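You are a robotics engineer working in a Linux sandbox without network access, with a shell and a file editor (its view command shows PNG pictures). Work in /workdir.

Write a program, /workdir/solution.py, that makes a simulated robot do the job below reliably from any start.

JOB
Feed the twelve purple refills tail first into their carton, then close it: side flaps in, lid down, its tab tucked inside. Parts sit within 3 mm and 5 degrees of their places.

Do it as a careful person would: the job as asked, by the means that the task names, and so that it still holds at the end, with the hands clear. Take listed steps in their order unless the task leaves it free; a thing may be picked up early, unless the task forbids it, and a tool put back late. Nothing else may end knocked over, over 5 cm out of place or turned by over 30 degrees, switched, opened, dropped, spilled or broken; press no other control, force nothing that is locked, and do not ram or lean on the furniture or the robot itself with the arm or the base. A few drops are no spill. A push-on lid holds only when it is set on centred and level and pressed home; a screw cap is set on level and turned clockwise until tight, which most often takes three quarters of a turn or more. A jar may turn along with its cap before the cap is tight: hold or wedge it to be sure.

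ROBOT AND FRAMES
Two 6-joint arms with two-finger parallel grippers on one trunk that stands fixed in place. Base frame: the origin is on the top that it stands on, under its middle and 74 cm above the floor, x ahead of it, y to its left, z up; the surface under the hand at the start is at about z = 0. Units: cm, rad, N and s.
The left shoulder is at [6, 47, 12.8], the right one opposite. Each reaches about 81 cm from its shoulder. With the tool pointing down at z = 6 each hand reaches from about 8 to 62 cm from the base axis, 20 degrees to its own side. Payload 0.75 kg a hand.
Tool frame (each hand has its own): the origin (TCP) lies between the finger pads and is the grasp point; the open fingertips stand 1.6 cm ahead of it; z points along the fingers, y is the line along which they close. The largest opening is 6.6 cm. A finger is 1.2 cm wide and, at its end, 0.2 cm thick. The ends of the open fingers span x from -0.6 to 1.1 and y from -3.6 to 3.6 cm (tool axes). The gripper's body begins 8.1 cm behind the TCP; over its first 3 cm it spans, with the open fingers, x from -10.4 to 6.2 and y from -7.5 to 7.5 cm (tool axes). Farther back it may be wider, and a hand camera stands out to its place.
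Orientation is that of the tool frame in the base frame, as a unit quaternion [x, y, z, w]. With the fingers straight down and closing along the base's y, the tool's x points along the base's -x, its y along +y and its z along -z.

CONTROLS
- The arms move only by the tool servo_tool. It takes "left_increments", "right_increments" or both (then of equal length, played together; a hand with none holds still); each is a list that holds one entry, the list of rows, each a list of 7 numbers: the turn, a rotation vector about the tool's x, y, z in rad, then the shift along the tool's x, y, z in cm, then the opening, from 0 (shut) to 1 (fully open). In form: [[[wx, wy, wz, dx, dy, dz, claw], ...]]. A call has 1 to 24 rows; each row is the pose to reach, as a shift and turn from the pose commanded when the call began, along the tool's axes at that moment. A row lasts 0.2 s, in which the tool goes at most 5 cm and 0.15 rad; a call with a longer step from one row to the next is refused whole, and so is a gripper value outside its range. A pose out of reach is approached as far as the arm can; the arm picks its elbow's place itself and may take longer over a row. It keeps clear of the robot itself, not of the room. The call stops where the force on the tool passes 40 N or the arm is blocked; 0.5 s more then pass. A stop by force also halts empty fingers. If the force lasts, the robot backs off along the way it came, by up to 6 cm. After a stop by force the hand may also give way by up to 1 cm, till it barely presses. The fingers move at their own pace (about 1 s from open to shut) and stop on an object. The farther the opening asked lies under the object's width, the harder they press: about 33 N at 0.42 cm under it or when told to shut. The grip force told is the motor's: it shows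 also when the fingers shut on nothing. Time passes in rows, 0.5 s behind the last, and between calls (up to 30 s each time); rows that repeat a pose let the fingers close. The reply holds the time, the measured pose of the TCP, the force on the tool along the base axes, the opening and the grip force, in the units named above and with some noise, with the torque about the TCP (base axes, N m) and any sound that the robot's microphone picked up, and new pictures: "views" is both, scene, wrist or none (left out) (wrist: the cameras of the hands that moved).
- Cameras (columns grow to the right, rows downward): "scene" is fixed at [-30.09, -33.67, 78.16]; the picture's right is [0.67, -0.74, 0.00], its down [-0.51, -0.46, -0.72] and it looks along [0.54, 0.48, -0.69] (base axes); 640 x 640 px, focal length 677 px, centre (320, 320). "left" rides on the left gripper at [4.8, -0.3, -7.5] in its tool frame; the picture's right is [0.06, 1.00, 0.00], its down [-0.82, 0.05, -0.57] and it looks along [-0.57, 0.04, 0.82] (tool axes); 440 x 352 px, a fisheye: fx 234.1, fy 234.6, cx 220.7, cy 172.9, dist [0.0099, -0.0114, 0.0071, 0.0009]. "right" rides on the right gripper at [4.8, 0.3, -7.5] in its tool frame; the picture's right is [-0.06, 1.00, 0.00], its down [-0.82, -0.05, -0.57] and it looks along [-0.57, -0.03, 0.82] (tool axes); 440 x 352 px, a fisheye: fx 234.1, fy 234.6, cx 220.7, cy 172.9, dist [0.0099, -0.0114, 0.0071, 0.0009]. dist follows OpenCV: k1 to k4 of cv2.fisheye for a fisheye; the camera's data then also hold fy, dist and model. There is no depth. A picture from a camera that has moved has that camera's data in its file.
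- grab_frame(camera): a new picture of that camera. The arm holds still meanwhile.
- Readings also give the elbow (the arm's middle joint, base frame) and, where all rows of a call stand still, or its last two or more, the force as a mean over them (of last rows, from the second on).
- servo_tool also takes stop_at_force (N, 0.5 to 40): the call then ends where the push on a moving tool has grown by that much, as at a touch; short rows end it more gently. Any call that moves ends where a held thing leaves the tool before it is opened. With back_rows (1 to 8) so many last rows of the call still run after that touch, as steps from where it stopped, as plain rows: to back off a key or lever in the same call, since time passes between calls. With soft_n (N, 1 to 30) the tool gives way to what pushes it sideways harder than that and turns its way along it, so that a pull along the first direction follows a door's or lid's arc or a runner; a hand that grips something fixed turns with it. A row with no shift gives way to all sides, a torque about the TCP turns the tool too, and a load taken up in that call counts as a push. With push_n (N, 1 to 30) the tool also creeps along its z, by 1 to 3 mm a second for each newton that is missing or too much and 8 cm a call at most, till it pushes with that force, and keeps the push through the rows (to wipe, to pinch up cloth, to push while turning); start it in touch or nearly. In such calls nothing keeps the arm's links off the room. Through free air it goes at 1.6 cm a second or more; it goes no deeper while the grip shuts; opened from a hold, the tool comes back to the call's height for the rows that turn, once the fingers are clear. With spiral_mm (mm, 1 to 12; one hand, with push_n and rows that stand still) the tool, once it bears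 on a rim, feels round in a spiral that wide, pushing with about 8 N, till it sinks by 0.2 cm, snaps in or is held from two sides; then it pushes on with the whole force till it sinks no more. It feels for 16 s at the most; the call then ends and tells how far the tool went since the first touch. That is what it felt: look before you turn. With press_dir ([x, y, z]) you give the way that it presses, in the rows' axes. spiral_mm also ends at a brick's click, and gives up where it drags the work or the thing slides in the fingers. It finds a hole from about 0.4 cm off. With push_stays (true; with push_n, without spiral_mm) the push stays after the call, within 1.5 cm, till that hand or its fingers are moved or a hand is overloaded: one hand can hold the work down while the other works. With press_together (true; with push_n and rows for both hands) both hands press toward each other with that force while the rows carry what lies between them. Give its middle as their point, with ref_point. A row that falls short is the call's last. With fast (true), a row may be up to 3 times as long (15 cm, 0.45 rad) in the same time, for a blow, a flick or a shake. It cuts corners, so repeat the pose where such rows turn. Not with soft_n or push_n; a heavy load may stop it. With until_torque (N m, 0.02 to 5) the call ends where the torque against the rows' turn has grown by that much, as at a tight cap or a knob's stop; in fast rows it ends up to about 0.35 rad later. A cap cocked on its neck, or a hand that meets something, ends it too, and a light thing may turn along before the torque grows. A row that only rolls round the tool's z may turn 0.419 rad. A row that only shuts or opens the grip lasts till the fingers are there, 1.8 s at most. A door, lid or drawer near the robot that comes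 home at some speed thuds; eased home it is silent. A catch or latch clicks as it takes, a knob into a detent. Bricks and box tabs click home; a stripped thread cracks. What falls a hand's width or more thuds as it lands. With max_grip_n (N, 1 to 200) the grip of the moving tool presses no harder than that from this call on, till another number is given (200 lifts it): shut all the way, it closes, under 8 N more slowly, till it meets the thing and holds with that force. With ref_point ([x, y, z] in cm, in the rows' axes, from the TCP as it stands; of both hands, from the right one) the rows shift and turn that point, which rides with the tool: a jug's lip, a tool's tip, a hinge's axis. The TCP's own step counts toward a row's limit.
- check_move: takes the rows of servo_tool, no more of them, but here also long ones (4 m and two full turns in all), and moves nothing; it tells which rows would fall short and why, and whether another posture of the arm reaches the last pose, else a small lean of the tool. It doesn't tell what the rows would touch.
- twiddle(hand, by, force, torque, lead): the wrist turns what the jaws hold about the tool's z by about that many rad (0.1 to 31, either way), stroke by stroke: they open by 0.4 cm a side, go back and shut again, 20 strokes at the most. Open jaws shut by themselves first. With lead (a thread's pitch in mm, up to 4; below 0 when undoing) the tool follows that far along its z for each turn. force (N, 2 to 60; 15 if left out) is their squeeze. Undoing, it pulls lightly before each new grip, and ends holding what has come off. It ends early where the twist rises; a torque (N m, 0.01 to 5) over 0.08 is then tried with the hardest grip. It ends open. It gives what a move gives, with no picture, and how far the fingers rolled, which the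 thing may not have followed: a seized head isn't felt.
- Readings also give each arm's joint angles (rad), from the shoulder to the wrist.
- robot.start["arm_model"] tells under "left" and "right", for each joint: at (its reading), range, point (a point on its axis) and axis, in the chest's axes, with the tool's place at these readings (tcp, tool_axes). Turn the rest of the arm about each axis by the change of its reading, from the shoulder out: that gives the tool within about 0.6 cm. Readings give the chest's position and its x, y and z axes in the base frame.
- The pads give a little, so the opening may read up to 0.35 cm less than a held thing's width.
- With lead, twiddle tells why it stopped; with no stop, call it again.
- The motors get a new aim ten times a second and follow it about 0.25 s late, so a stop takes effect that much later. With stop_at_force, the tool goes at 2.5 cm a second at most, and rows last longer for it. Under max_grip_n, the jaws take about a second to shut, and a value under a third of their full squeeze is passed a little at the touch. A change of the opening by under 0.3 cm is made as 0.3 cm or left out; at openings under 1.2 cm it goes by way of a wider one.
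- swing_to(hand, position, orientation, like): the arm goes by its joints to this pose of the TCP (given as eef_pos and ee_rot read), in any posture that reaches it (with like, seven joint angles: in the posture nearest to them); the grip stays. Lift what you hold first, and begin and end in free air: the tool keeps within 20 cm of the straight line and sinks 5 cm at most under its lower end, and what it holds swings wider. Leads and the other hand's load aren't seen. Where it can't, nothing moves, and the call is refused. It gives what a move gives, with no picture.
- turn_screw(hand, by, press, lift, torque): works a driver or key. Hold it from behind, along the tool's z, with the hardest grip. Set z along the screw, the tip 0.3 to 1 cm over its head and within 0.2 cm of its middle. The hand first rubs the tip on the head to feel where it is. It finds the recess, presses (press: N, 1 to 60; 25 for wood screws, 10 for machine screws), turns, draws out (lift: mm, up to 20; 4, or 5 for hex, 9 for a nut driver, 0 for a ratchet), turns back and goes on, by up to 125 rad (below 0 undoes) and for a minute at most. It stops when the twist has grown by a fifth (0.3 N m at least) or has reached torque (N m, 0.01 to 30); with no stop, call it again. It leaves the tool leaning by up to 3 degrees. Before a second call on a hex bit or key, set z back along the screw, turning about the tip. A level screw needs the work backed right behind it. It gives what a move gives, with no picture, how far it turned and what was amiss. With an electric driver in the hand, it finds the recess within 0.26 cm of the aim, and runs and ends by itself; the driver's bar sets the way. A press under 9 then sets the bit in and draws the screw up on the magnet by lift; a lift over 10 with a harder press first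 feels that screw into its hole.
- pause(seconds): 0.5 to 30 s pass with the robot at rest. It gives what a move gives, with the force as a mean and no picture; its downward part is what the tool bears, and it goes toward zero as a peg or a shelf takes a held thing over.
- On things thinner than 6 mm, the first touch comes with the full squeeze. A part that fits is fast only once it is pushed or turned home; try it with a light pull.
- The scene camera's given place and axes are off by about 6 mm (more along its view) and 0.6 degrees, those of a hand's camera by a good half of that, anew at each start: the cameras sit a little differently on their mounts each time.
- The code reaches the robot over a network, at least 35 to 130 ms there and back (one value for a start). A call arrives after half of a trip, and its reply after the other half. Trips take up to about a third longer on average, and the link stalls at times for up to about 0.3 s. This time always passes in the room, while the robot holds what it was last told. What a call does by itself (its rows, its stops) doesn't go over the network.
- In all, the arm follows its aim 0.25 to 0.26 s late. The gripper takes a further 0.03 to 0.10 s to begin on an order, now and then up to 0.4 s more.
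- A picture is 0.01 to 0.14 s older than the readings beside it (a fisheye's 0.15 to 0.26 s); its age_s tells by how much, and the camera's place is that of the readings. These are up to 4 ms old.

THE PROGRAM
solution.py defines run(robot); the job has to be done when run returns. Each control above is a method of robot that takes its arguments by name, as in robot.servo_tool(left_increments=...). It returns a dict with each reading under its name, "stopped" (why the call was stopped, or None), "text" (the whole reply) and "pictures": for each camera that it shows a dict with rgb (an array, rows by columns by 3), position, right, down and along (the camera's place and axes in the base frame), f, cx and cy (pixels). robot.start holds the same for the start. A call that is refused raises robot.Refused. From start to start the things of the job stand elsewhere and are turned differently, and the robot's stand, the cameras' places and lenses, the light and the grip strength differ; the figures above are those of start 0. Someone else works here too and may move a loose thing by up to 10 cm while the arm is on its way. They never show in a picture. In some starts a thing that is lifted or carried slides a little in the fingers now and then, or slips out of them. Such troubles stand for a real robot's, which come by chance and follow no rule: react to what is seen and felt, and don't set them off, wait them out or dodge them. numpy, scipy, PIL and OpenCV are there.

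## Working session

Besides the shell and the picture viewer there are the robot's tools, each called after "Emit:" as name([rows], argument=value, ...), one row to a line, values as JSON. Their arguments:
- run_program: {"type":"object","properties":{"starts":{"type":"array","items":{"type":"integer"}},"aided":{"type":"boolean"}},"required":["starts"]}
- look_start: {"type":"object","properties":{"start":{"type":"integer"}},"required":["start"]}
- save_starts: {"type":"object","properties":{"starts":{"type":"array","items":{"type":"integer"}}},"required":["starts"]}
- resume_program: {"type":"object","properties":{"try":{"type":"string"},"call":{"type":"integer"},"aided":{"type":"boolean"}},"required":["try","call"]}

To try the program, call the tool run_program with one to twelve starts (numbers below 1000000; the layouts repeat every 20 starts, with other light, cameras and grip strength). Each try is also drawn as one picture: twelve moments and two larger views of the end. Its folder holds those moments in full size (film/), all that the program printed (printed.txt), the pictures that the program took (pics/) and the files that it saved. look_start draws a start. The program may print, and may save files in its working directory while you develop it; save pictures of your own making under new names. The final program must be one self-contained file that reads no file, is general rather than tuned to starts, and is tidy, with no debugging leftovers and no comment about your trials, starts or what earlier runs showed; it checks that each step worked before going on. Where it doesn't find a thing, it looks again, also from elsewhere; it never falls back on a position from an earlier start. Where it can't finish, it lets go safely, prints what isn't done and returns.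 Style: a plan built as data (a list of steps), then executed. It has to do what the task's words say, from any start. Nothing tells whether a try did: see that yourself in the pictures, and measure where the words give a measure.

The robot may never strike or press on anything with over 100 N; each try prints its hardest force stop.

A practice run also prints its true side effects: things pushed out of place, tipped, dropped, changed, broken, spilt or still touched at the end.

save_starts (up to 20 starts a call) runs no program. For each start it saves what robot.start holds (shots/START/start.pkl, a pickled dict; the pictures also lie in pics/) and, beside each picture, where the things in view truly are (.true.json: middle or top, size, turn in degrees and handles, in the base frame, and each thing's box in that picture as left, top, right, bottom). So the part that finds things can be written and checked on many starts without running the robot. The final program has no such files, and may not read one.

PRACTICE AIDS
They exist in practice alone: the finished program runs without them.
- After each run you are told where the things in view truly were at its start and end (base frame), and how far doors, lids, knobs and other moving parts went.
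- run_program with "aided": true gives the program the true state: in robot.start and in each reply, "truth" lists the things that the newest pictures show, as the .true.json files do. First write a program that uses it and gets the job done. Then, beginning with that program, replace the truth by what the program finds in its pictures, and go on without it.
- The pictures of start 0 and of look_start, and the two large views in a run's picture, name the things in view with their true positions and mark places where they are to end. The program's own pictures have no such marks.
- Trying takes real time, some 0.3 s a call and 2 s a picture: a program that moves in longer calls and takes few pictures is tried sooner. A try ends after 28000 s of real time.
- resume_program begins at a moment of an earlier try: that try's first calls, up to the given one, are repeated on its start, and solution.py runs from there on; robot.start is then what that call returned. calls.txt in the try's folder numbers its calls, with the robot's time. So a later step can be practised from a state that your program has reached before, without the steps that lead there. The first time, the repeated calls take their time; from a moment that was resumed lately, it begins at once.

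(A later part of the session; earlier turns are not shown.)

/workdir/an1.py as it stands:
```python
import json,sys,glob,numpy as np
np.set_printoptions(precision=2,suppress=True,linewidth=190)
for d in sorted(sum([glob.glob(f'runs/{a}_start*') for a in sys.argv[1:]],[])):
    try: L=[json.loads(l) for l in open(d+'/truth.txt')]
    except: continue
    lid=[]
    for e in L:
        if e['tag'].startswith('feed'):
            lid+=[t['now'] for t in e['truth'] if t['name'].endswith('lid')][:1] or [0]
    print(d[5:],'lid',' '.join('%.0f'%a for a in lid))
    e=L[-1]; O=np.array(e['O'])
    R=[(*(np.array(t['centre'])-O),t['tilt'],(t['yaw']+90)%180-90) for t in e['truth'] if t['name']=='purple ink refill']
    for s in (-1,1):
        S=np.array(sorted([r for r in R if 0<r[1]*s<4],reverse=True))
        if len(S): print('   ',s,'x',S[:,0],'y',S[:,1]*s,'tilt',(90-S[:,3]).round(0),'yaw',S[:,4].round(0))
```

Emit:
run_program(starts=[1384,6000,6042,6063,6085,6176], aided=true)

```text
start 1384: the program ran to its end; ended at 920 s after 730 calls; force stops 0; side effects: none; picture: runs/146_start1384/film.png
truly, at the start (base frame, cm): purple ink refill middle [14.8, 14.0, 10.3], turned -180.0 degrees; purple ink refill middle [22.8, 14.0, 10.3], turned -180.0 degrees; purple ink refill middle [14.8, 18.5, 10.3], turned -180.0 degrees; purple ink refill middle [22.8, 18.5, 10.3], turned -180.0 degrees; purple ink refill middle [14.8, 23.0, 10.3], turned -180.0 degrees; purple ink refill middle [22.8, 23.0, 10.3], turned -180.0 degrees; purple ink refill middle [14.8, -13.0, 10.3], turned -180.0 degrees; purple ink refill middle [22.8, -13.0, 10.3], turned -180.0 degrees; purple ink refill middle [14.8, -17.5, 10.3], turned -180.0 degrees; purple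 ink refill middle [22.8, -17.5, 10.3], turned -180.0 degrees; purple ink refill middle [14.8, -22.0, 10.3], turned -180.0 degrees; purple ink refill middle [22.8, -22.0, 10.3], turned -180.0 degrees; purple ink carton tuck tab middle [23.4, 0.5, 24.1], turned to 12.0 degrees (shut 100.0, open 0.0); purple ink carton lid middle [22.0, 0.5, 21.7], turned to 122.0 degrees (shut 0.0, open 150.0); purple ink carton right flap middle [19.0, -2.7, 21.0], turned to 118.0 degrees (shut 0.0, open 140.0); purple ink carton left flap middle [18.9, 3.6, 21.1], turned to 112.0 degrees (shut 0.0, open 140.0)
truly, at the end (base frame, cm): purple ink carton lid middle [18.9, 0.6, 20.6], turned to 7.6 degrees (shut 0.0, open 150.0); purple ink carton tuck tab middle [16.7, 0.6, 20.2], turned to 87.9 degrees (shut 100.0, open 0.0); purple ink carton right flap middle [18.9, -1.1, 20.2], turned to 2.6 degrees (shut 0.0, open 140.0); purple ink refill carton middle [18.8, 0.6, 10.7], turned -90.0 degrees; refill packing board middle [18.8, 0.5, 3.5], turned -90.0 degrees; refill carton leaflet middle [44.8, 9.9, 13.3], turned -85.0 degrees
truly, parts that move: purple ink carton tuck tab turns from 100 (shut) to 0 (open) degrees: 12 at the start, 12 to 96.5 on the way, 87.9 at the end; purple ink carton lid turns from 0 (shut) to 150 (open) degrees: 122 at the start, 7.3 to 122.3 on the way, 7.6 at the end; purple ink carton right flap turns from 0 (shut) to 140 (open) degrees: 118 at the start, 2.5 to 118.1 on the way, 2.6 at the end; purple ink carton left flap turns from 0 (shut) to 140 (open) degrees: 112 at the start, 0.1 to 113.5 on the way, 2.6 at the end
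tuck in the tab: the lid does not stay down, so its tab is not home
tuck in the tab: the lid does not stay down, so its tab is not home
tuck in the tab: the lid does not stay down, so its tab is not home
Not done: tuck in the tab; clear the hands
lid8 rig3 tuc88

start 6000: the program ran to its end; ended at 1115 s after 940 calls; force stops 0; side effects: none; picture: runs/146_start6000/film.png
truly, at the start (base frame, cm): purple ink refill middle [14.8, 14.0, 10.3], turned -180.0 degrees; purple ink refill middle [22.8, 14.0, 10.3], turned -180.0 degrees; purple ink refill middle [14.8, 18.5, 10.3], turned -180.0 degrees; purple ink refill middle [22.8, 18.5, 10.3], turned -180.0 degrees; purple ink refill middle [14.8, 23.0, 10.3], turned -180.0 degrees; purple ink refill middle [22.8, 23.0, 10.3], turned -180.0 degrees; purple ink refill middle [14.8, -13.0, 10.3], turned -180.0 degrees; purple ink refill middle [22.8, -13.0, 10.3], turned -180.0 degrees; purple ink refill middle [14.8, -17.5, 10.3], turned -180.0 degrees; purple ink refill middle [22.8, -17.5, 10.3], turned -180.0 degrees; purple ink refill middle [14.8, -22.0, 10.3], turned -180.0 degrees; purple ink refill middle [22.8, -22.0, 10.3], turned -180.0 degrees; purple ink carton tuck tab middle [23.4, 0.5, 24.1], turned to 12.0 degrees (shut 100.0, open 0.0); purple ink carton right flap middle [19.0, -2.7, 21.0], turned to 118.0 degrees (shut 0.0, open 140.0); purple ink carton lid middle [22.0, 0.5, 21.7], turned to 122.0 degrees (shut 0.0, open 150.0); purple ink carton left flap middle [18.9, 3.6, 21.1], turned to 112.0 degrees (shut 0.0, open 140.0)
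truly, at the end (base frame, cm): purple ink carton right flap middle [18.9, -1.1, 20.2], turned to 1.4 degrees (shut 0.0, open 140.0); purple ink carton lid middle [18.9, 0.6, 20.3], turned to 0.0 degrees (shut 0.0, open 150.0); purple ink carton tuck tab middle [16.6, 0.6, 19.7], turned to 83.0 degrees (shut 100.0, open 0.0); purple ink refill carton middle [18.8, 0.6, 10.7], turned -90.0 degrees; refill packing board middle [18.8, 0.5, 3.5], turned -90.0 degrees; refill carton leaflet middle [47.6, -5.2, 13.3], turned -104.0 degrees; practice cloth middle [31.0, -53.8, 1.5], its own corners [[22.3, -47.1, 2.0], [20.3, -60.6, 0.2], [38.8, -59.4, 1.2], [40.8, -49.1, 0.1]], 31% lying open
truly, parts that move: purple ink carton tuck tab turns from 100 (shut) to 0 (open) degrees: 12 at the start, 12 to 100 on the way, 83 at the end; purple ink carton right flap turns from 0 (shut) to 140 (open) degrees: 118 at the start, 1.1 to 118.1 on the way, 1.4 at the end; purple ink carton lid turns from 0 (shut) to 150 (open) degrees: 122 at the start, -0 to 125.6 on the way, 0 at the end; purple ink carton left flap turns from 0 (shut) to 140 (open) degrees: 112 at the start, 2.5 to 112.1 on the way, 2.6 at the end
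Some refills may still lean off their places.
tuck in the tab: the lid does not stay down, so its tab is not home
tuck in the tab: the lid does not stay down, so its tab is not home
Done: twelve refills are in the carton, and it is closed.
lid0 rig1 tuc83

start 6042: the program ran to its end; ended at 857 s after 650 calls; force stops 0; side effects: none; picture: runs/146_start6042/film.png
truly, at the start (base frame, cm): purple ink refill middle [14.8, 14.0, 10.3], turned -180.0 degrees; purple ink refill middle [22.8, 14.0, 10.3], turned -180.0 degrees; purple ink refill middle [14.8, 18.5, 10.3], turned -180.0 degrees; purple ink refill middle [22.8, 18.5, 10.3], turned -180.0 degrees; purple ink refill middle [14.8, 23.0, 10.3], turned -180.0 degrees; purple ink refill middle [22.8, 23.0, 10.3], turned -180.0 degrees; purple ink refill middle [14.8, -13.0, 10.3], turned -180.0 degrees; purple ink refill middle [22.8, -13.0, 10.3], turned -180.0 degrees; purple ink refill middle [14.8, -17.5, 10.3], turned -180.0 degrees; purple ink refill middle [22.8, -17.5, 10.3], turned -180.0 degrees; purple ink refill middle [14.8, -22.0, 10.3], turned -180.0 degrees; purple ink refill middle [22.8, -22.0, 10.3], turned -180.0 degrees; purple ink carton tuck tab middle [23.4, 0.5, 24.1], turned to 12.0 degrees (shut 100.0, open 0.0); purple ink carton right flap middle [19.0, -2.7, 21.0], turned to 118.0 degrees (shut 0.0, open 140.0); purple ink carton left flap middle [18.9, 3.6, 21.1], turned to 112.0 degrees (shut 0.0, open 140.0); purple ink carton lid middle [22.0, 0.5, 21.7], turned to 122.0 degrees (shut 0.0, open 150.0)
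truly, at the end (base frame, cm): purple ink carton lid middle [18.9, 0.5, 20.6], turned to 7.6 degrees (shut 0.0, open 150.0); purple ink carton tuck tab middle [16.7, 0.6, 20.2], turned to 87.9 degrees (shut 100.0, open 0.0); purple ink carton right flap middle [18.9, -1.1, 20.2], turned to 2.6 degrees (shut 0.0, open 140.0); purple ink refill carton middle [18.8, 0.5, 10.7], turned -91.0 degrees; refill packing board middle [18.8, 0.5, 3.5], turned -90.0 degrees; refill carton leaflet middle [45.5, 10.9, 13.3], turned -95.0 degrees
truly, parts that move: purple ink carton tuck tab turns from 100 (shut) to 0 (open) degrees: 12 at the start, 12 to 100 on the way, 87.9 at the end; purple ink carton right flap turns from 0 (shut) to 140 (open) degrees: 118 at the start, 2.5 to 118.1 on the way, 2.6 at the end; purple ink carton left flap turns from 0 (shut) to 140 (open) degrees: 112 at the start, -0 to 112.4 on the way, 2.6 at the end; purple ink carton lid turns from 0 (shut) to 150 (open) degrees: 122 at the start, 7.3 to 122.7 on the way, 7.6 at the end
tuck in the tab: the lid does not stay down, so its tab is not home
tuck in the tab: the lid does not stay down, so its tab is not home
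tuck in the tab: the lid does not stay down, so its tab is not home
Not done: tuck in the tab; clear the hands
lid8 rig3 tuc88

start 6063: the program ran to its end; ended at 887 s after 708 calls; force stops 0; side effects: none; picture: runs/146_start6063/film.png
truly, at the start (base frame, cm): purple ink refill middle [14.8, 14.0, 10.3], turned -180.0 degrees; purple ink refill middle [22.8, 14.0, 10.3], turned -180.0 degrees; purple ink refill middle [14.8, 18.5, 10.3], turned -180.0 degrees; purple ink refill middle [22.8, 18.5, 10.3], turned -180.0 degrees; purple ink refill middle [14.8, 23.0, 10.3], turned -180.0 degrees; purple ink refill middle [22.8, 23.0, 10.3], turned -180.0 degrees; purple ink refill middle [14.8, -13.0, 10.3], turned -180.0 degrees; purple ink refill middle [22.8, -13.0, 10.3], turned -180.0 degrees; purple ink refill middle [14.8, -17.5, 10.3], turned -180.0 degrees; purple ink refill middle [22.8, -17.5, 10.3], turned -180.0 degrees; purple ink refill middle [14.8, -22.0, 10.3], turned -180.0 degrees; purple ink refill middle [22.8, -22.0, 10.3], turned -180.0 degrees; purple ink carton tuck tab middle [23.4, 0.5, 24.1], turned to 12.0 degrees (shut 100.0, open 0.0); purple ink carton right flap middle [19.0, -2.7, 21.0], turned to 118.0 degrees (shut 0.0, open 140.0); purple ink carton lid middle [22.0, 0.5, 21.7], turned to 122.0 degrees (shut 0.0, open 150.0); purple ink carton left flap middle [18.9, 3.6, 21.1], turned to 112.0 degrees (shut 0.0, open 140.0)
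truly, at the end (base frame, cm): purple ink carton lid middle [18.9, 0.5, 20.6], turned to 7.6 degrees (shut 0.0, open 150.0); purple ink carton tuck tab middle [16.7, 0.6, 20.2], turned to 87.9 degrees (shut 100.0, open 0.0); purple ink carton right flap middle [18.9, -1.1, 20.2], turned to 2.6 degrees (shut 0.0, open 140.0); purple ink refill carton middle [18.8, 0.5, 10.7], turned -91.0 degrees; refill packing board middle [18.8, 0.5, 3.5], turned -90.0 degrees; refill carton leaflet middle [45.6, -6.7, 13.3], turned -87.0 degrees
truly, parts that move: purple ink carton tuck tab turns from 100 (shut) to 0 (open) degrees: 12 at the start, 12 to 96 on the way, 87.9 at the end; purple ink carton right flap turns from 0 (shut) to 140 (open) degrees: 118 at the start, 2.5 to 118.1 on the way, 2.6 at the end; purple ink carton lid turns from 0 (shut) to 150 (open) degrees: 122 at the start, 7.3 to 125.3 on the way, 7.6 at the end; purple ink carton left flap turns from 0 (shut) to 140 (open) degrees: 112 at the start, 2.5 to 112.1 on the way, 2.6 at the end
tuck in the tab: the lid does not stay down, so its tab is not home
tuck in the tab: the lid does not stay down, so its tab is not home
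tuck in the tab: the lid does not stay down, so its tab is not home
Not done: tuck in the tab; clear the hands
lid8 rig3 tuc88

start 6085: the program ran to its end; ended at 951 s after 764 calls; force stops 0; side effects: none; picture: runs/146_start6085/film.png
truly, at the start (base frame, cm): purple ink refill middle [14.8, 14.0, 10.3], turned -180.0 degrees; purple ink refill middle [22.8, 14.0, 10.3], turned -180.0 degrees; purple ink refill middle [14.8, 18.5, 10.3], turned -180.0 degrees; purple ink refill middle [22.8, 18.5, 10.3], turned -180.0 degrees; purple ink refill middle [14.8, 23.0, 10.3], turned -180.0 degrees; purple ink refill middle [22.8, 23.0, 10.3], turned -180.0 degrees; purple ink refill middle [14.8, -13.0, 10.3], turned -180.0 degrees; purple ink refill middle [22.8, -13.0, 10.3], turned -180.0 degrees; purple ink refill middle [14.8, -17.5, 10.3], turned -180.0 degrees; purple ink refill middle [22.8, -17.5, 10.3], turned -180.0 degrees; purple ink refill middle [14.8, -22.0, 10.3], turned -180.0 degrees; purple ink refill middle [22.8, -22.0, 10.3], turned -180.0 degrees; purple ink carton tuck tab middle [23.4, 0.5, 24.1], turned to 12.0 degrees (shut 100.0, open 0.0); purple ink carton lid middle [22.0, 0.5, 21.7], turned to 122.0 degrees (shut 0.0, open 150.0); purple ink carton left flap middle [18.9, 3.6, 21.1], turned to 112.0 degrees (shut 0.0, open 140.0); purple ink carton right flap middle [19.0, -2.7, 21.0], turned to 118.0 degrees (shut 0.0, open 140.0)
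truly, at the end (base frame, cm): purple ink carton left flap middle [19.0, 2.2, 20.2], turned to 2.6 degrees (shut 0.0, open 140.0); purple ink carton lid middle [19.0, 0.5, 20.6], turned to 7.7 degrees (shut 0.0, open 150.0); purple ink carton tuck tab middle [16.8, 0.5, 20.2], turned to 88.0 degrees (shut 100.0, open 0.0); purple ink carton right flap middle [19.0, -1.1, 20.2], turned to 2.6 degrees (shut 0.0, open 140.0); purple ink refill carton middle [18.9, 0.5, 10.7], turned -90.0 degrees; refill packing board middle [18.8, 0.5, 3.5], turned -90.0 degrees; refill carton leaflet middle [41.4, -0.7, 13.3], turned -94.0 degrees
truly, parts that move: purple ink carton tuck tab turns from 100 (shut) to 0 (open) degrees: 12 at the start, 12 to 100 on the way, 88 at the end; purple ink carton lid turns from 0 (shut) to 150 (open) degrees: 122 at the start, 7.4 to 125.5 on the way, 7.7 at the end; purple ink carton left flap turns from 0 (shut) to 140 (open) degrees: 112 at the start, 2.5 to 112.7 on the way, 2.6 at the end; purple ink carton right flap turns from 0 (shut) to 140 (open) degrees: 118 at the start, 2.5 to 118.1 on the way, 2.6 at the end
tuck in the tab: the lid does not stay down, so its tab is not home
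tuck in the tab: the lid does not stay down, so its tab is not home
tuck in the tab: the lid does not stay down, so its tab is not home
Not done: tuck in the tab; clear the hands
lid8 rig3 tuc88

start 6176: the program ran to its end; ended at 970 s after 753 calls; force stops 0; side effects: none; picture: runs/146_start6176/film.png
truly, at the start (base frame, cm): purple ink refill middle [14.8, 19.0, 10.3], turned 180.0 degrees; purple ink refill middle [22.8, 19.0, 10.3], turned 180.0 degrees; purple ink refill middle [14.8, 23.5, 10.3], turned 180.0 degrees; purple ink refill middle [22.8, 23.5, 10.3], turned 180.0 degrees; purple ink refill middle [14.8, 28.0, 10.3], turned 180.0 degrees; purple ink refill middle [22.8, 28.0, 10.3], turned 180.0 degrees; purple ink refill middle [14.8, -8.0, 10.3], turned 180.0 degrees; purple ink refill middle [22.8, -8.0, 10.3], turned 180.0 degrees; purple ink refill middle [14.8, -12.5, 10.3], turned 180.0 degrees; purple ink refill middle [22.8, -12.5, 10.3], turned 180.0 degrees; purple ink refill middle [14.8, -17.0, 10.3], turned 180.0 degrees; purple ink refill middle [22.8, -17.0, 10.3], turned 180.0 degrees; purple ink carton tuck tab middle [23.4, 5.5, 24.1], turned to 12.0 degrees (shut 100.0, open 0.0); purple ink carton left flap middle [19.0, 8.6, 21.1], turned to 112.0 degrees (shut 0.0, open 140.0); purple ink carton lid middle [22.0, 5.5, 21.7], turned to 122.0 degrees (shut 0.0, open 150.0); purple ink carton right flap middle [19.0, 2.3, 21.0], turned to 118.0 degrees (shut 0.0, open 140.0)
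truly, at the end (base frame, cm): purple ink carton lid middle [19.0, 5.6, 20.6], turned to 7.7 degrees (shut 0.0, open 150.0); purple ink carton tuck tab middle [16.7, 5.6, 20.2], turned to 88.0 degrees (shut 100.0, open 0.0); purple ink carton right flap middle [19.0, 3.9, 20.2], turned to 2.6 degrees (shut 0.0, open 140.0); purple ink refill carton middle [18.8, 5.6, 10.7], turned -90.0 degrees; refill packing board middle [18.8, 5.5, 3.5], turned -90.0 degrees; refill carton leaflet middle [44.9, 9.9, 13.3], turned -89.0 degrees
truly, parts that move: purple ink carton tuck tab turns from 100 (shut) to 0 (open) degrees: 12 at the start, 12 to 98.1 on the way, 88 at the end; purple ink carton left flap turns from 0 (shut) to 140 (open) degrees: 112 at the start, -0 to 112.1 on the way, 2.6 at the end; purple ink carton lid turns from 0 (shut) to 150 (open) degrees: 122 at the start, 7.4 to 128 on the way, 7.7 at the end; purple ink carton right flap turns from 0 (shut) to 140 (open) degrees: 118 at the start, 2.5 to 118.1 on the way, 2.6 at the end
tuck in the tab: the lid does not stay down, so its tab is not home
tuck in the tab: the lid does not stay down, so its tab is not home
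tuck in the tab: the lid does not stay down, so its tab is not home
Not done: tuck in the tab; clear the hands
lid8 rig3 tuc88
```

```bash
cd /workdir; python3 an1.py 146 | grep lid; for s in 1384 6000 6042 6063 6085 6176; do echo == $s; tail -1 runs/146_start$s/fill.txt; grep -c False runs/146_start$s/lead.txt;  cat runs/146_start$s/ob.txt | grep -E "HEADS|push|==|TOP" | cut -c1-170 | sed 's/F\[.*\] w[0-9.]* //' | head -34; done
```

```text
146_start1384 lid 122 122 122 122 121 121 121 121 121 120 120 120
146_start6000 lid 122 122 122 121 121 121 121 121 120 120 120 120
146_start6042 lid 122 122 122 122 122 122 122 122 121 121 121 121
146_start6063 lid 122 122 122 122 122 121 121 121 121 121 121 120
146_start6085 lid 122 122 122 122 122 122 122 121 121 121 121 121
146_start6176 lid 122 122 122 122 121 121 121 121 121 121 120 120
== 1384
378 12 c-0+0 20 18 15 13 10 8 5 1 -1 -4 -7 -10 L001122222222 y032323132323
3
401 r == crease the tab lef114 lid116 rig118 tuc43 c-1+0 L000112211112
406 l HEADS [ 1.9  1.4  1.   0.6 -0.9 -1.4] true [ 2.   1.4  1.1  0.6 -0.9 -1.5] c-1+0 20 17 14 12 9 7 3 0 -7 -10 -13 -18 L000112211112 y032323132323
406 l   push -0.91 -> -1.32
423 l HEADS [ 1.9  1.4  1.   0.6 -1.4 -2. ] true [ 2.   1.4  1.1  0.6 -1.4 -2. ] c-1+0 20 17 14 12 9 7 3 0 -9 -13 -15 -18 L000112213332 y033323132323
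423 l   push 0.93 -> 0.31
438 l HEADS [ 1.9  1.2  0.7 -1.1 -1.6 -2. ] true [ 2.   1.3  0.7 -1.1 -1.5 -2.1] c-1+0 20 17 13 11 7 -1 -5 -8 -10 -13 -16 -18 L000004443332 y032323132323
438 l   push -1.29 -> -0.40
455 l HEADS [ 1.9  1.3  0.6 -1.3 -1.6 -2. ] true [ 2.   1.3  0.7 -1.2 -1.7 -2.1] c-1+0 20 17 13 11 7 -2 -6 -8 -11 -13 -16 -18 L000004444332 y032323132323
455 l   push -1.45 -> -0.30
469 l HEADS [ 1.9  1.2  0.6 -1.3 -1.6 -2. ] true [ 2.   1.3  0.7 -1.2 -1.7 -2.1] c-1+0 20 17 13 11 7 -2 -6 -8 -11 -13 -16 -18 L000005444332 y032323132323
469 l   push -1.45 -> -0.20
485 l HEADS [ 1.9  1.3  0.6  0.1 -1.7 -2. ] true [ 2.   1.3  0.7  0.1 -1.7 -2.1] c-1+0 20 17 13 11 7 5 1 -8 -11 -13 -16 -18 L000000044332 y033323132323
491 r HEADS [ 1.7  1.1  0.4 -1.4 -1.8 -2.1] true [ 1.7  1.1  0.5 -1.4 -1.8 -2.1] c-1+0 20 17 13 11 7 5 1 -8 -11 -13 -16 -18 L000000044332 y033323132323
491 r   push 0.91 -> 1.13
504 r HEADS [ 1.8  1.4  0.5 -1.4 -1.8 -2.1] true [ 1.8  1.4  0.5 -1.4 -1.8 -2.1] c-0+0 20 18 14 12 7 5 1 -8 -11 -13 -16 -18 L000100044332 y033333232323
504 r   push -1.57 -> -0.50
519 r HEADS [ 1.8  1.1  0.5 -0.2 -1.8 -2.1] true [ 1.8  1.1  0.5 -0.2 -1.8 -2.1] c-0+0 20 18 14 11 7 5 1 -2 -11 -13 -16 -18 L000000004332 y033333232323
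525 l HEADS [ 2.   1.3  0.7  0.2 -1.6 -2. ] true [ 2.   1.4  0.7  0.1 -1.7 -2.1] c-0+0 20 18 14 11 7 5 1 -2 -11 -13 -16 -18 L000000004332 y033333232323
527 r == spread the refills over their places lef114 lid116 rig118 tuc39 c-0+0 L000000004332
540 r == fold in the right flap lef114 lid116 rig21 tuc39 c-0+0 L000000004332
555 l == fold in the left flap lef14 lid116 rig28 tuc39 c-1-3 L0000000433
578 r == bring the lid down lef10 lid40 rig10 tuc38 c-1+0 L00000433
615 TOP 10.7 False False lef3 lid8 rig3 tuc88 c-1+1
668 TOP 6.8 False False lid8 rig3 tuc88 c-1+1
722 TOP 5.8 False False lid8 rig3 tuc88 c-1+1
== 6000
393 12 c-1+0 19 15 13 10 8 5 3 0 -2 -5 -7 -20 L111223334440 y122232323224
2
416 r == crease the tab lef112 lid122 rig118 tuc54 c-0+0 L111223334445
421 l HEADS [2.  1.6 1.2 0.8 0.4 0. ] true [2.1 1.7 1.3 1.  0.5 0.1] c-0+0 19 15 14 10 8 5 3 0 -2 -5 -7 -12 L111223334445 y222232323223
421 l   push 0.41 -> -1.32
436 l HEADS [ 2.   1.6  1.2  0.8 -1.2 -1.6] true [ 2.2  1.7  1.3  1.  -1.2 -1.6] c-0+0 20 15 14 10 8 5 3 -9 -10 -14 -15 -20 L111223321110 y232232323233
436 l   push 1.21 -> 0.31
452 l HEADS [ 1.8  1.4  0.3 -0.1 -1.2 -1.6] true [ 1.9  1.4  0.3 -0.2 -1.2 -1.6] c-0+0 19 14 12 5 4 0 -5 -9 -10 -14 -15 -20 L000111222110 y232232323233
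458 r HEADS [ 1.2  0.2 -0.8 -1.2 -1.6 -2. ] true [ 1.2  0.2 -0.8 -1.3 -1.7 -2. ] c-0+0 19 14 12 5 4 0 -5 -9 -10 -14 -15 -20 L000111222110 y232232323233
458 r   push 0.07 -> 1.13
472 r HEADS [ 2.2  1.4  0.4 -0.2 -0.7 -1.2] true [ 1.9  1.5  0.4 -0.2 -0.8 -1.1] c-0+0 20 16 14 10 6 1 1 -4 -5 -10 -11 -16 L121322222223 y223332323223
472 r   push -0.75 -> -1.42
486 r HEADS [ 2.2  1.4  0.6 -0.  -1.3 -2. ] true [ 1.9  1.5  0.7 -0.1 -1.4 -2. ] c-0+0 20 16 14 10 6 2 1 -4 -4 -9 -14 -20 L121323222200 y223333223223
492 l HEADS [ 2.1  1.4  0.4  0.  -0.4 -0.7] true [ 2.2  1.6  0.9  0.4 -0.1 -0.6] c-0+0 20 16 14 10 6 2 1 -4 -4 -9 -14 -20 L121323222200 y223333223223
492 l   push -0.39 -> -1.32
507 l HEADS [ 2.   1.4  0.4  0.  -0.4 -1.7] true [ 2.2  1.6  0.9  0.4 -0.1 -1.6] c-0+0 20 16 14 10 6 2 1 -4 -4 -14 -15 -20 L121323222110 y223333223223
507 l   push -0.39 -> -1.42
521 l HEADS [ 2.1  1.4  0.4  0.  -0.3 -1.6] true [ 2.2  1.6  1.   0.4 -0.1 -1.6] c-0+0 20 16 14 10 7 3 1 -4 -4 -14 -15 -20 L121323223110 y223333223223
521 l   push -0.35 -> -1.52
536 l HEADS [ 2.1  1.4  0.5  0.1 -0.2 -1.7] true [ 2.2  1.6  1.   0.5  0.1 -1.6] c-0+0 20 16 14 10 7 3 2 -3 -4 -14 -15 -20 L121323233110 y223333332223
536 l   push -0.27 -> -1.62
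550 l HEADS [ 2.   1.4  0.6  0.1 -0.3 -0.9] true [ 2.2  1.6  1.   0.5  0.  -1.9] c-0+0 20 16 14 10 7 4 2 -2 -3 -14 -16 -20 L121223232120 y223333333213
550 l   push -0.31 -> -1.72
565 l HEADS [ 1.9  1.1  0.3 -0.1 -0.5 -0.9] true [ 1.9  1.4  0.8  0.3 -0.1 -0.6] c-0+0 19 15 12 9 6 3 1 -2 -4 -8 -9 -14 L011212122324 y223333333133
565 l   push -0.55 -> -1.82
583 r HEADS [ 1.9  1.   0.6  0.2 -1.2 -2. ] true [ 1.7  1.2  0.6  0.1 -1.6 -2. ] c-0+0 19 15 12 9 6 3 1 -2 -4 -14 -15 -20 L011212122120 y223333333213
583 r   push -1.23 -> -1.42
597 r HEADS [ 2.   1.   0.6  0.2 -1.5 -2. ] true [ 1.7  1.1  0.6  0.1 -1.7 -2. ] c-0+0 19 15 12 8 6 3 1 -2 -4 -14 -15 -20 L011212122220 y223333333313
597 r   push 0.87 -> 1.13
613 r HEADS [ 2.2  1.4  0.5  0.1 -1.6 -2. ] true [ 1.9  1.5  0.6  0.1 -1.7 -2. ] c-0+0 20 16 13 10 7 3 1 -2 -4 -14 -15 -20 L122322122220 y223333333313
619 l HEADS [ 2.1  1.2  0.5 -0.2 -0.6 -2.1] true [ 2.2  1.6  1.   0.3 -0.1 -1.8] c-0+0 20 16 13 10 7 3 1 -2 -4 -14 -15 -20 L122322122220 y223333333313
619 l   push -0.63 -> -1.32
634 l HEADS [ 2.1  1.2  0.5 -0.2 -0.6 -2.1] true [ 2.2  1.6  1.   0.3 -0.1 -1.8] c-0+0 20 16 13 10 7 3 1 -2 -4 -14 -15 -20 L122322122220 y223333333313
634 l   push -0.63 -> -1.42
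649 l HEADS [ 2.   1.2  0.5 -0.2 -0.6 -2.2] true [ 2.2  1.6  1.   0.3 -0.1 -1.8] c-0+0 20 16 13 10 7 3 1 -2 -4 -14 -15 -20 L122322122220 y223333333313
649 l   push -0.63 -> -1.52
== 6042
387 12 c-1+1 20 18 15 13 10 8 5 3 0 -3 -5 -8 L011122333444 y042424242424
2
410 r == crease the tab lef112 lid123 rig118 tuc53 c-1+0 L0123344
415 l HEADS [1.9 1.5 1.2 0.8 0.4 0. ] true [2.  1.6 1.2 0.9 0.4 0. ] c-1+0 20 18 14 13 9 8 4 2 -1 -3 -6 -8 L001122333444 y132323232323
415 l   push 0.37 -> -1.32
430 l HEADS [ 2.   1.6  1.2  0.8 -1.3 -1.7] true [ 2.   1.7  1.3  1.  -1.2 -1.7] c-1+0 20 18 15 13 10 8 5 3 -9 -11 -14 -18 L001122332222 y132323232323
430 l   push 1.17 -> 0.31
445 l HEADS [ 2.   1.6  0.6  0.  -1.4 -1.8] true [ 2.   1.7  0.6 -0.  -1.5 -1.8] c-1+0 20 18 15 12 6 4 0 -2 -10 -12 -15 -18 L001100003222 y132323232323
451 r HEADS [ 1.8  1.4  0.4 -0.2 -1.4 -2.1] true [ 1.8  1.4  0.4 -0.2 -1.5 -2.1] c-1+0 20 18 15 12 6 4 0 -2 -10 -12 -15 -18 L001100003222 y132323232323
453 r == spread the refills over their places lef112 lid122 rig118 tuc52 c-1+0 L001100003222
468 r == fold in the right flap lef112 lid122 rig17 tuc52 c-0+0 L001100003332
480 l == fold in the left flap lef8 lid122 rig22 tuc51 c-0-2 L0000000333
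501 r == bring the lid down lef10 lid42 rig10 tuc50 c-1+0 L000000433
539 TOP 7.8 False False lef3 lid8 rig3 tuc88 c-1+0
590 TOP 5.9 False False lid8 rig3 tuc88 c-1+0
642 TOP 5.9 False False lid8 rig3 tuc88 c-1+0
== 6063
408 12 c-1+1 20 18 15 13 10 8 5 3 0 -3 -5 -8 L011122333344 y242424242424
2
431 r == crease the tab lef112 lid122 rig118 tuc50 c-0+0 L011122333344
436 l HEADS [1.9 1.5 1.2 0.8 0.4 0. ] true [2.  1.7 1.3 1.  0.5 0.1] c-0+0 20 18 15 13 10 8 5 3 0 -2 -5 -7 L011122333344 y323233333323
436 l   push 0.37 -> -1.32
450 l HEADS [ 1.9  1.6  1.2  0.8 -1.5 -1.8] true [ 2.   1.7  1.3  1.  -1.5 -1.8] c-1+0 20 18 15 13 10 8 5 3 -10 -11 -15 -17 L001122333222 y333333232323
450 l   push 1.13 -> 0.31
464 l HEADS [ 1.9  1.3  0.7 -1.4 -1.7 -2.1] true [ 2.   1.3  0.7 -1.2 -1.7 -2.1] c-1+0 20 17 13 11 7 -3 -6 -8 -11 -13 -16 -18 L000005444332 y333323232323
464 l   push -1.53 -> -0.40
478 l HEADS [ 1.9  1.3  0.6 -0.  -1.8 -2.2] true [ 2.   1.3  0.7  0.1 -1.7 -2.1] c-1+0 20 17 13 11 7 5 1 -8 -11 -13 -16 -18 L000000044332 y333323232323
484 r HEADS [ 1.8  1.1  0.5 -1.4 -1.7 -2.1] true [ 1.7  1.1  0.5 -1.4 -1.8 -2.1] c-1+0 20 17 13 11 7 5 1 -8 -11 -13 -16 -18 L000000044332 y333323232323
484 r   push -1.53 -> -0.50
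498 r HEADS [ 1.8  1.2  0.6 -0.2 -1.7 -2.1] true [ 1.7  1.1  0.5 -0.2 -1.8 -2.1] c-1+0 20 17 14 11 7 5 1 -2 -11 -13 -16 -18 L000000004332 y333333332333
504 l HEADS [ 2.   1.4  0.7  0.  -1.7 -2.1] true [ 2.   1.4  0.7  0.1 -1.7 -2.1] c-1+0 20 17 14 11 7 5 1 -2 -11 -13 -16 -18 L000000004332 y333333332333
506 r == spread the refills over their places lef112 lid121 rig118 tuc48 c-1+0 L000000004332
521 r == fold in the right flap lef112 lid121 rig15 tuc48 c-0-1 L000000004332
534 l == fold in the left flap lef15 lid120 rig19 tuc48 c-0-1 L0000000433
556 r == bring the lid down lef12 lid46 rig12 tuc48 c-2+3 L8777655443
594 TOP 6.7 False False lef3 lid8 rig3 tuc88 c-0+0
646 TOP 6.7 False False lid8 rig3 tuc88 c-1+0
700 TOP 5.7 False False lid8 rig3 tuc88 c-1+0
== 6085
387 12 c-0+1 20 18 15 13 10 8 5 3 0 -2 -5 -8 L011122333344 y242424242321
2
410 r == crease the tab lef113 lid122 rig118 tuc51 c-0+0 L001122233334
415 l HEADS [2.  1.6 1.2 0.8 0.4 0. ] true [ 2.   1.7  1.3  0.8  0.5 -0. ] c-0+0 20 18 15 13 10 8 5 3 0 -2 -5 -8 L001122233334 y333323232321
415 l   push 0.41 -> -1.32
432 l HEADS [ 1.9  1.6  1.2  0.8 -1.6 -2. ] true [ 2.   1.7  1.3  0.8 -1.5 -2. ] c-0+0 20 18 15 13 10 8 5 3 -10 -12 -15 -17 L001122233332 y333323232322
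432 l   push 1.17 -> 0.31
446 l HEADS [ 2.   1.5 -0.9 -1.2 -1.6 -2. ] true [ 2.   1.5 -0.8 -1.1 -1.5 -2. ] c-0+0 20 18 15 13 0 -2 -5 -7 -10 -12 -15 -17 L000155443332 y333323232321
446 l   push -1.41 -> -0.40
462 l HEADS [ 2.   1.3  0.7 -1.3 -1.7 -2.1] true [ 2.   1.4  0.8 -1.2 -1.7 -2.1] c-0+0 20 18 14 11 8 5 -6 -7 -11 -12 -16 -18 L000000444332 y333323232322
462 l   push -1.49 -> -0.30
476 l HEADS [ 2.   1.3  0.7  0.2 -1.7 -2.1] true [ 2.   1.4  0.8  0.4 -1.7 -2.1] c-0+0 20 18 14 11 8 5 2 -7 -11 -12 -16 -18 L000000144332 y333323232322
482 r HEADS [ 1.8  1.2  0.6 -1.3 -1.6 -2.1] true [ 1.8  1.1  0.5 -1.3 -1.7 -2.1] c-0+0 20 18 14 11 8 5 2 -7 -11 -12 -16 -18 L000000144332 y333323232322
482 r   push -1.45 -> -0.50
496 r HEADS [ 1.8  1.2  0.6 -0.1 -1.7 -2.1] true [ 1.8  1.2  0.5 -0.1 -1.7 -2.1] c-0+0 21 18 14 12 8 5 2 -1 -10 -12 -15 -18 L000000004332 y333333332321
502 l HEADS [ 2.   1.4  0.8  0.1 -1.6 -2. ] true [ 2.1  1.4  0.8  0.2 -1.6 -2. ] c-0+0 21 18 14 12 8 5 2 -1 -10 -12 -15 -18 L000000004332 y333333332321
502 l   push 0.73 -> 0.31
518 l HEADS [ 2.   1.4 -0.9 -1.3 -1.6 -2. ] true [ 2.1  1.4 -0.8 -1.1 -1.6 -2. ] c-0+0 21 18 14 12 0 -2 -5 -7 -10 -12 -15 -18 L000055444332 y333323232321
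518 l   push -1.45 -> -0.40
533 l HEADS [ 2.   1.4  0.1 -0.3 -1.6 -2. ] true [ 2.1  1.4  0.2 -0.2 -1.6 -2. ] c-0+0 21 18 14 12 5 3 0 -7 -10 -12 -15 -18 L000022144332 y333323232321
539 r HEADS [ 1.8  1.2  0.  -1.3 -1.7 -2.1] true [ 1.8  1.2 -0.  -1.3 -1.7 -2.1] c-0+0 21 18 14 12 5 3 0 -7 -10 -12 -15 -18 L000022144332 y333323232321
539 r   push -1.49 -> -0.50
553 r HEADS [ 1.8  1.2  0.6  0.  -1.7 -2.2] true [ 1.8  1.2  0.5  0.  -1.8 -2.1] c-0+0 21 18 14 12 8 5 2 0 -10 -13 -15 -18 L000000004332 y333333332321
559 l HEADS [ 2.   1.4  0.7  0.1 -1.6 -2. ] true [ 2.1  1.4  0.8  0.2 -1.6 -2. ] c-0+0 21 18 14 12 8 5 2 0 -10 -13 -15 -18 L000000004332 y333333332321
561 r == spread the refills over their places lef113 lid121 rig118 tuc49 c-0+0 L000000004332
576 r == fold in the right flap lef113 lid121 rig19 tuc49 c-0+0 L000000004332
591 l == fold in the left flap lef10 lid121 rig25 tuc48 c-0-2 L00000000433
612 r == bring the lid down lef9 lid39 rig9 tuc40 c-1+1 L000000433
648 TOP 7.8 False False lef3 lid8 rig3 tuc88 c-0+1
703 TOP 8.9 False False lid8 rig3 tuc88 c-0+1
756 TOP 5.9 False False lid8 rig3 tuc88 c-0+0
== 6176
438 12 c-0+1 20 18 14 12 9 7 4 2 -1 -4 -7 -10 L000112222233 y202323232221
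7
463 r == crease the tab lef112 lid125 rig118 tuc49 c-0+0 L000112223334
468 l HEADS [ 1.8  1.4  1.1  0.7  0.3 -0.1] true [ 2.   1.4  1.1  0.7  0.4 -0.2] c-0+0 20 18 14 12 9 7 4 2 -1 -4 -7 -10 L000112223334 y202323232221
468 l   push 0.29 -> -1.32
483 l HEADS [ 2.   1.6  1.2  0.8 -1.2 -1.8] true [ 2.   1.6  1.1  0.7 -1.2 -1.8] c-0+0 20 18 14 12 9 7 4 2 -9 -12 -15 -18 L001112222322 y202323232321
483 l   push 1.17 -> 0.31
497 l HEADS [ 2.   1.4  0.6  0.  -1.4 -1.8] true [ 2.1  1.4  0.4 -0.  -1.4 -1.8] c-0+0 21 18 14 11 6 3 0 -3 -9 -12 -15 -18 L000011013322 y312323232321
503 r HEADS [ 1.9  1.1  0.2 -0.3 -1.6 -2. ] true [ 1.8  1.1  0.1 -0.5 -1.7 -2.1] c-0+0 21 18 14 11 6 3 0 -3 -9 -12 -15 -18 L000011013322 y312323232321
503 r   push 0.91 -> 1.13
519 r HEADS [ 1.9  1.1  0.5 -0.1 -1.6 -2. ] true [ 1.8  1.1  0.5 -0.2 -1.7 -2.1] c-0+0 21 18 14 11 8 5 1 -2 -10 -12 -15 -18 L000000003322 y313323232221
519 r   push 0.91 -> 1.23
535 r HEADS [ 2.1  1.7  0.4 -0.1 -1.6 -2. ] true [ 2.1  1.6  0.4 -0.2 -1.7 -2.1] c-0+0 21 19 15 13 7 4 1 -2 -10 -12 -15 -18 L011200003322 y313333232221
541 l HEADS [ 2.   1.6  0.8  0.2 -1.4 -1.8] true [ 2.1  1.7  0.7  0.1 -1.5 -1.8] c-0+0 21 19 15 13 7 4 1 -2 -10 -12 -15 -18 L011200003322 y313333232221
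541 l   push 0.77 -> 0.31
557 l HEADS [ 2.   1.6  0.3 -0.1 -1.4 -1.8] true [ 2.1  1.7  0.2 -0.2 -1.5 -1.8] c-0+0 21 19 15 13 5 3 0 -3 -10 -12 -15 -18 L011121113322 y313323232221
563 r HEADS [ 2.1  1.6  0.1 -0.4 -1.6 -2. ] true [ 2.1  1.5  0.1 -0.5 -1.7 -2.1] c-0+0 21 19 15 13 5 3 0 -3 -10 -12 -15 -18 L011121113322 y313323232221
565 r == spread the refills over their places lef112 lid124 rig118 tuc48 c-0+0 L011121113322
577 r == fold in the right flap lef112 lid124 rig18 tuc48 c-0+0 L000021113322
589 l == fold in the left flap lef12 lid124 rig21 tuc47 c-0+0 L000021113322
610 r == bring the lid down lef10 lid40 rig10 tuc40 c-1+1 L7655443322
644 TOP 4.8 False False lef3 lid8 rig3 tuc88 c-0+0
695 TOP 7.8 False False lid8 rig3 tuc88 c-0+1
745 TOP 8.7 False False lid8 rig3 tuc88 c-0+1
```

```bash
cd /workdir; for s in 1384 6042 6063 6000; do echo == $s; cut -d' ' -f2- runs/146_start$s/fill.txt; done; grep -h False runs/146_start6176/lead.txt | cut -c1-200; grep -h "low" runs/146_start6063/held.txt | awk '{a[$4]=$0} END{for(i=1;i<=12;i++) print a[i]}'
```

```text
== 1384
1 c-0-1 18 L2 y0
2 c-0+1 18 16 L23 y03
3 c-0-1 19 16 13 L233 y013
4 c-0+1 19 16 13 11 L2223 y0323
5 c-0-1 19 16 14 11 7 L22234 y02313
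6 c-0+1 20 17 14 12 9 7 L122233 y032323
7 c-0-1 20 17 14 12 9 7 3 L1222334 y0232311
8 c-0+1 20 17 15 12 9 7 4 1 L11222233 y04242303
9 c-0-1 20 17 15 12 10 7 4 1 -2 L112223333 y023231222
10 c-0+1 20 18 15 13 10 8 5 1 -1 -4 L0011222222 y0323231323
11 c-0-1 21 18 15 13 10 8 5 1 -1 -4 -6 L00112222223 y02323222312
12 c-0+0 20 18 15 13 10 8 5 1 -1 -4 -7 -10 L001122222222 y032323132323
== 6042
1 c-0-1 18 L3 y2
2 c-0+1 18 16 L33 y03
3 c-0-1 18 16 12 L334 y212
4 c-0+1 19 17 13 11 L2333 y0313
5 c-0-1 19 17 14 12 8 L23333 y21313
6 c-0+1 19 17 14 12 8 6 L222333 y032323
7 c-0+0 19 17 14 12 9 7 2 L2223335 y2232321
8 c-0+1 20 17 15 12 10 7 4 1 L11223334 y04242423
9 c-0+0 20 17 15 12 9 7 5 2 -1 L112223344 y133232322
10 c-0+1 20 18 15 13 10 7 5 2 -1 -4 L0112233333 y0424242423
11 c-0+0 20 17 15 12 10 7 5 2 0 -3 -5 L01122333344 y13333232322
12 c-1+1 20 18 15 13 10 8 5 3 0 -3 -5 -8 L011122333444 y042424242424
== 6063
1 c-0-1 18 L3 y3
2 c-0+1 18 17 L23 y13
3 c-0-1 18 17 13 L233 y313
4 c-0+1 17 14 12 L333 y322
5 c-0-1 19 18 14 13 9 L22233 y32323
6 c-0+1 20 18 15 13 10 7 L122223 y242423
7 c-0-1 20 18 15 13 10 8 4 L1222234 y3232323
8 c-0+1 20 18 15 13 10 8 4 3 L12222334 y23232323
9 c-0+0 20 18 15 12 10 7 5 2 -1 L122233344 y333232323
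10 c-0+1 20 18 15 13 10 8 5 3 0 -2 L0112233334 y2424242423
11 c-0+0 20 17 15 12 10 7 5 2 0 -3 -5 L01122333344 y23333333322
12 c-1+1 20 18 15 13 10 8 5 3 0 -3 -5 -8 L011122333344 y242424242424
== 6000
1 c-0-1 14 L0 y2
2 c-0+1 18 -6 L39 y12
3 c-0-1 18 10 -9 L318 y231
4 c-0+1 18 13 11 -9 L3338 y1213
5 c-0-1 18 14 11 7 -10 L33337 y23022
6 c-0+1 19 14 12 8 6 -13 L222336 y122133
7 c-0-1 19 15 12 9 7 4 -16 L2233443 y2303132
8 c-0+1 19 15 13 9 7 4 2 -18 L22233332 y12213234
9 c-0+0 19 15 13 9 7 4 2 -2 -19 L223333340 y231323132
10 c-0+1 20 15 13 10 8 5 3 0 -3 -20 L2222333440 y1222423234
11 c-1+0 19 14 12 9 7 4 2 -1 -3 -6 -21 L22223334440 y23232323232
12 c-1+0 19 15 13 10 8 5 3 0 -2 -5 -7 -20 L111223334440 y122232323224
48 feed refill 1 l False [ 0.19  0.02  0.29 -0.85 -0.09  0.09] [0. 0. 0. 0. 0. 0.] [ 1.09 -0.14  0.    1.74  0.45  0.93  2.5 ]
86 feed refill 2 r False [ 3.77  4.67  1.75  2.29 -0.66 -0.11] [0. 0. 0. 0. 0. 0.] [1.23 0.21 0.   1.31 0.27 0.97 2.67]
159 feed refill 4 r False [ 7.55  9.74  1.05  1.48 -0.14  0.03] [ 3.97  5.07  0.67  0.85 -0.11 -0.05] [1.25 0.21 0.   1.34 0.26 0.95 2.68]
224 feed refill 6 r False [10.92 14.81  1.72  2.27 -0.57 -0.32] [ 7.58  9.8   0.61  1.3  -0.26 -0.29] [1.25 0.2  0.   1.37 0.27 0.92 2.68]
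289 feed refill 8 r False [13.75 20.57  1.75  2.33 -0.43 -0.32] [11.09 15.12  0.62  1.34 -0.02 -0.39] [1.26 0.2  0.   1.38 0.27 0.9  2.68]
360 feed refill 10 r False [16.55 24.93  1.92  2.37 -0.18 -0.31] [13.88 20.93  0.78  1.13 -0.24 -0.25] [1.28 0.19 0.   1.4  0.26 0.88 2.69]
425 feed refill 12 r False [18.86 30.09  1.83  2.66 -0.18  0.04] [16.58 25.29  0.62  1.4   0.02 -0.23] [1.29 0.19 0.   1.38 0.24 0.92 2.72]
63 feed refill 1 l low [-0.05 -0.03  0.02] 89 strokes 5
98 feed refill 2 r low [-0.03  0.04 -0.06] 88 strokes 4
127 feed refill 3 l low [-0.05  0.09 -0.06] 88 strokes 7
156 feed refill 4 r low [-0.03 -0.05 -0.05] 88 strokes 5
190 feed refill 5 l low [-0.01 -0.   -0.02] 88 strokes 12
219 feed refill 6 r low [ 0.01 -0.1  -0.11] 88 strokes 7
249 feed refill 7 l low [-0.06  0.09 -0.08] 88 strokes 14
280 feed refill 8 r low [ 0.02 -0.08 -0.02] 88 strokes 9
309 feed refill 9 l low [ 0.02  0.13 -0.01] 88 strokes 16
341 feed refill 10 r low [-0.09 -0.06 -0.1 ] 88 strokes 11
370 feed refill 11 l low [-0.06  0.06 -0.07] 88 strokes 18
403 feed refill 12 r low [-0.07 -0.12  0.06] 88 strokes 13
```

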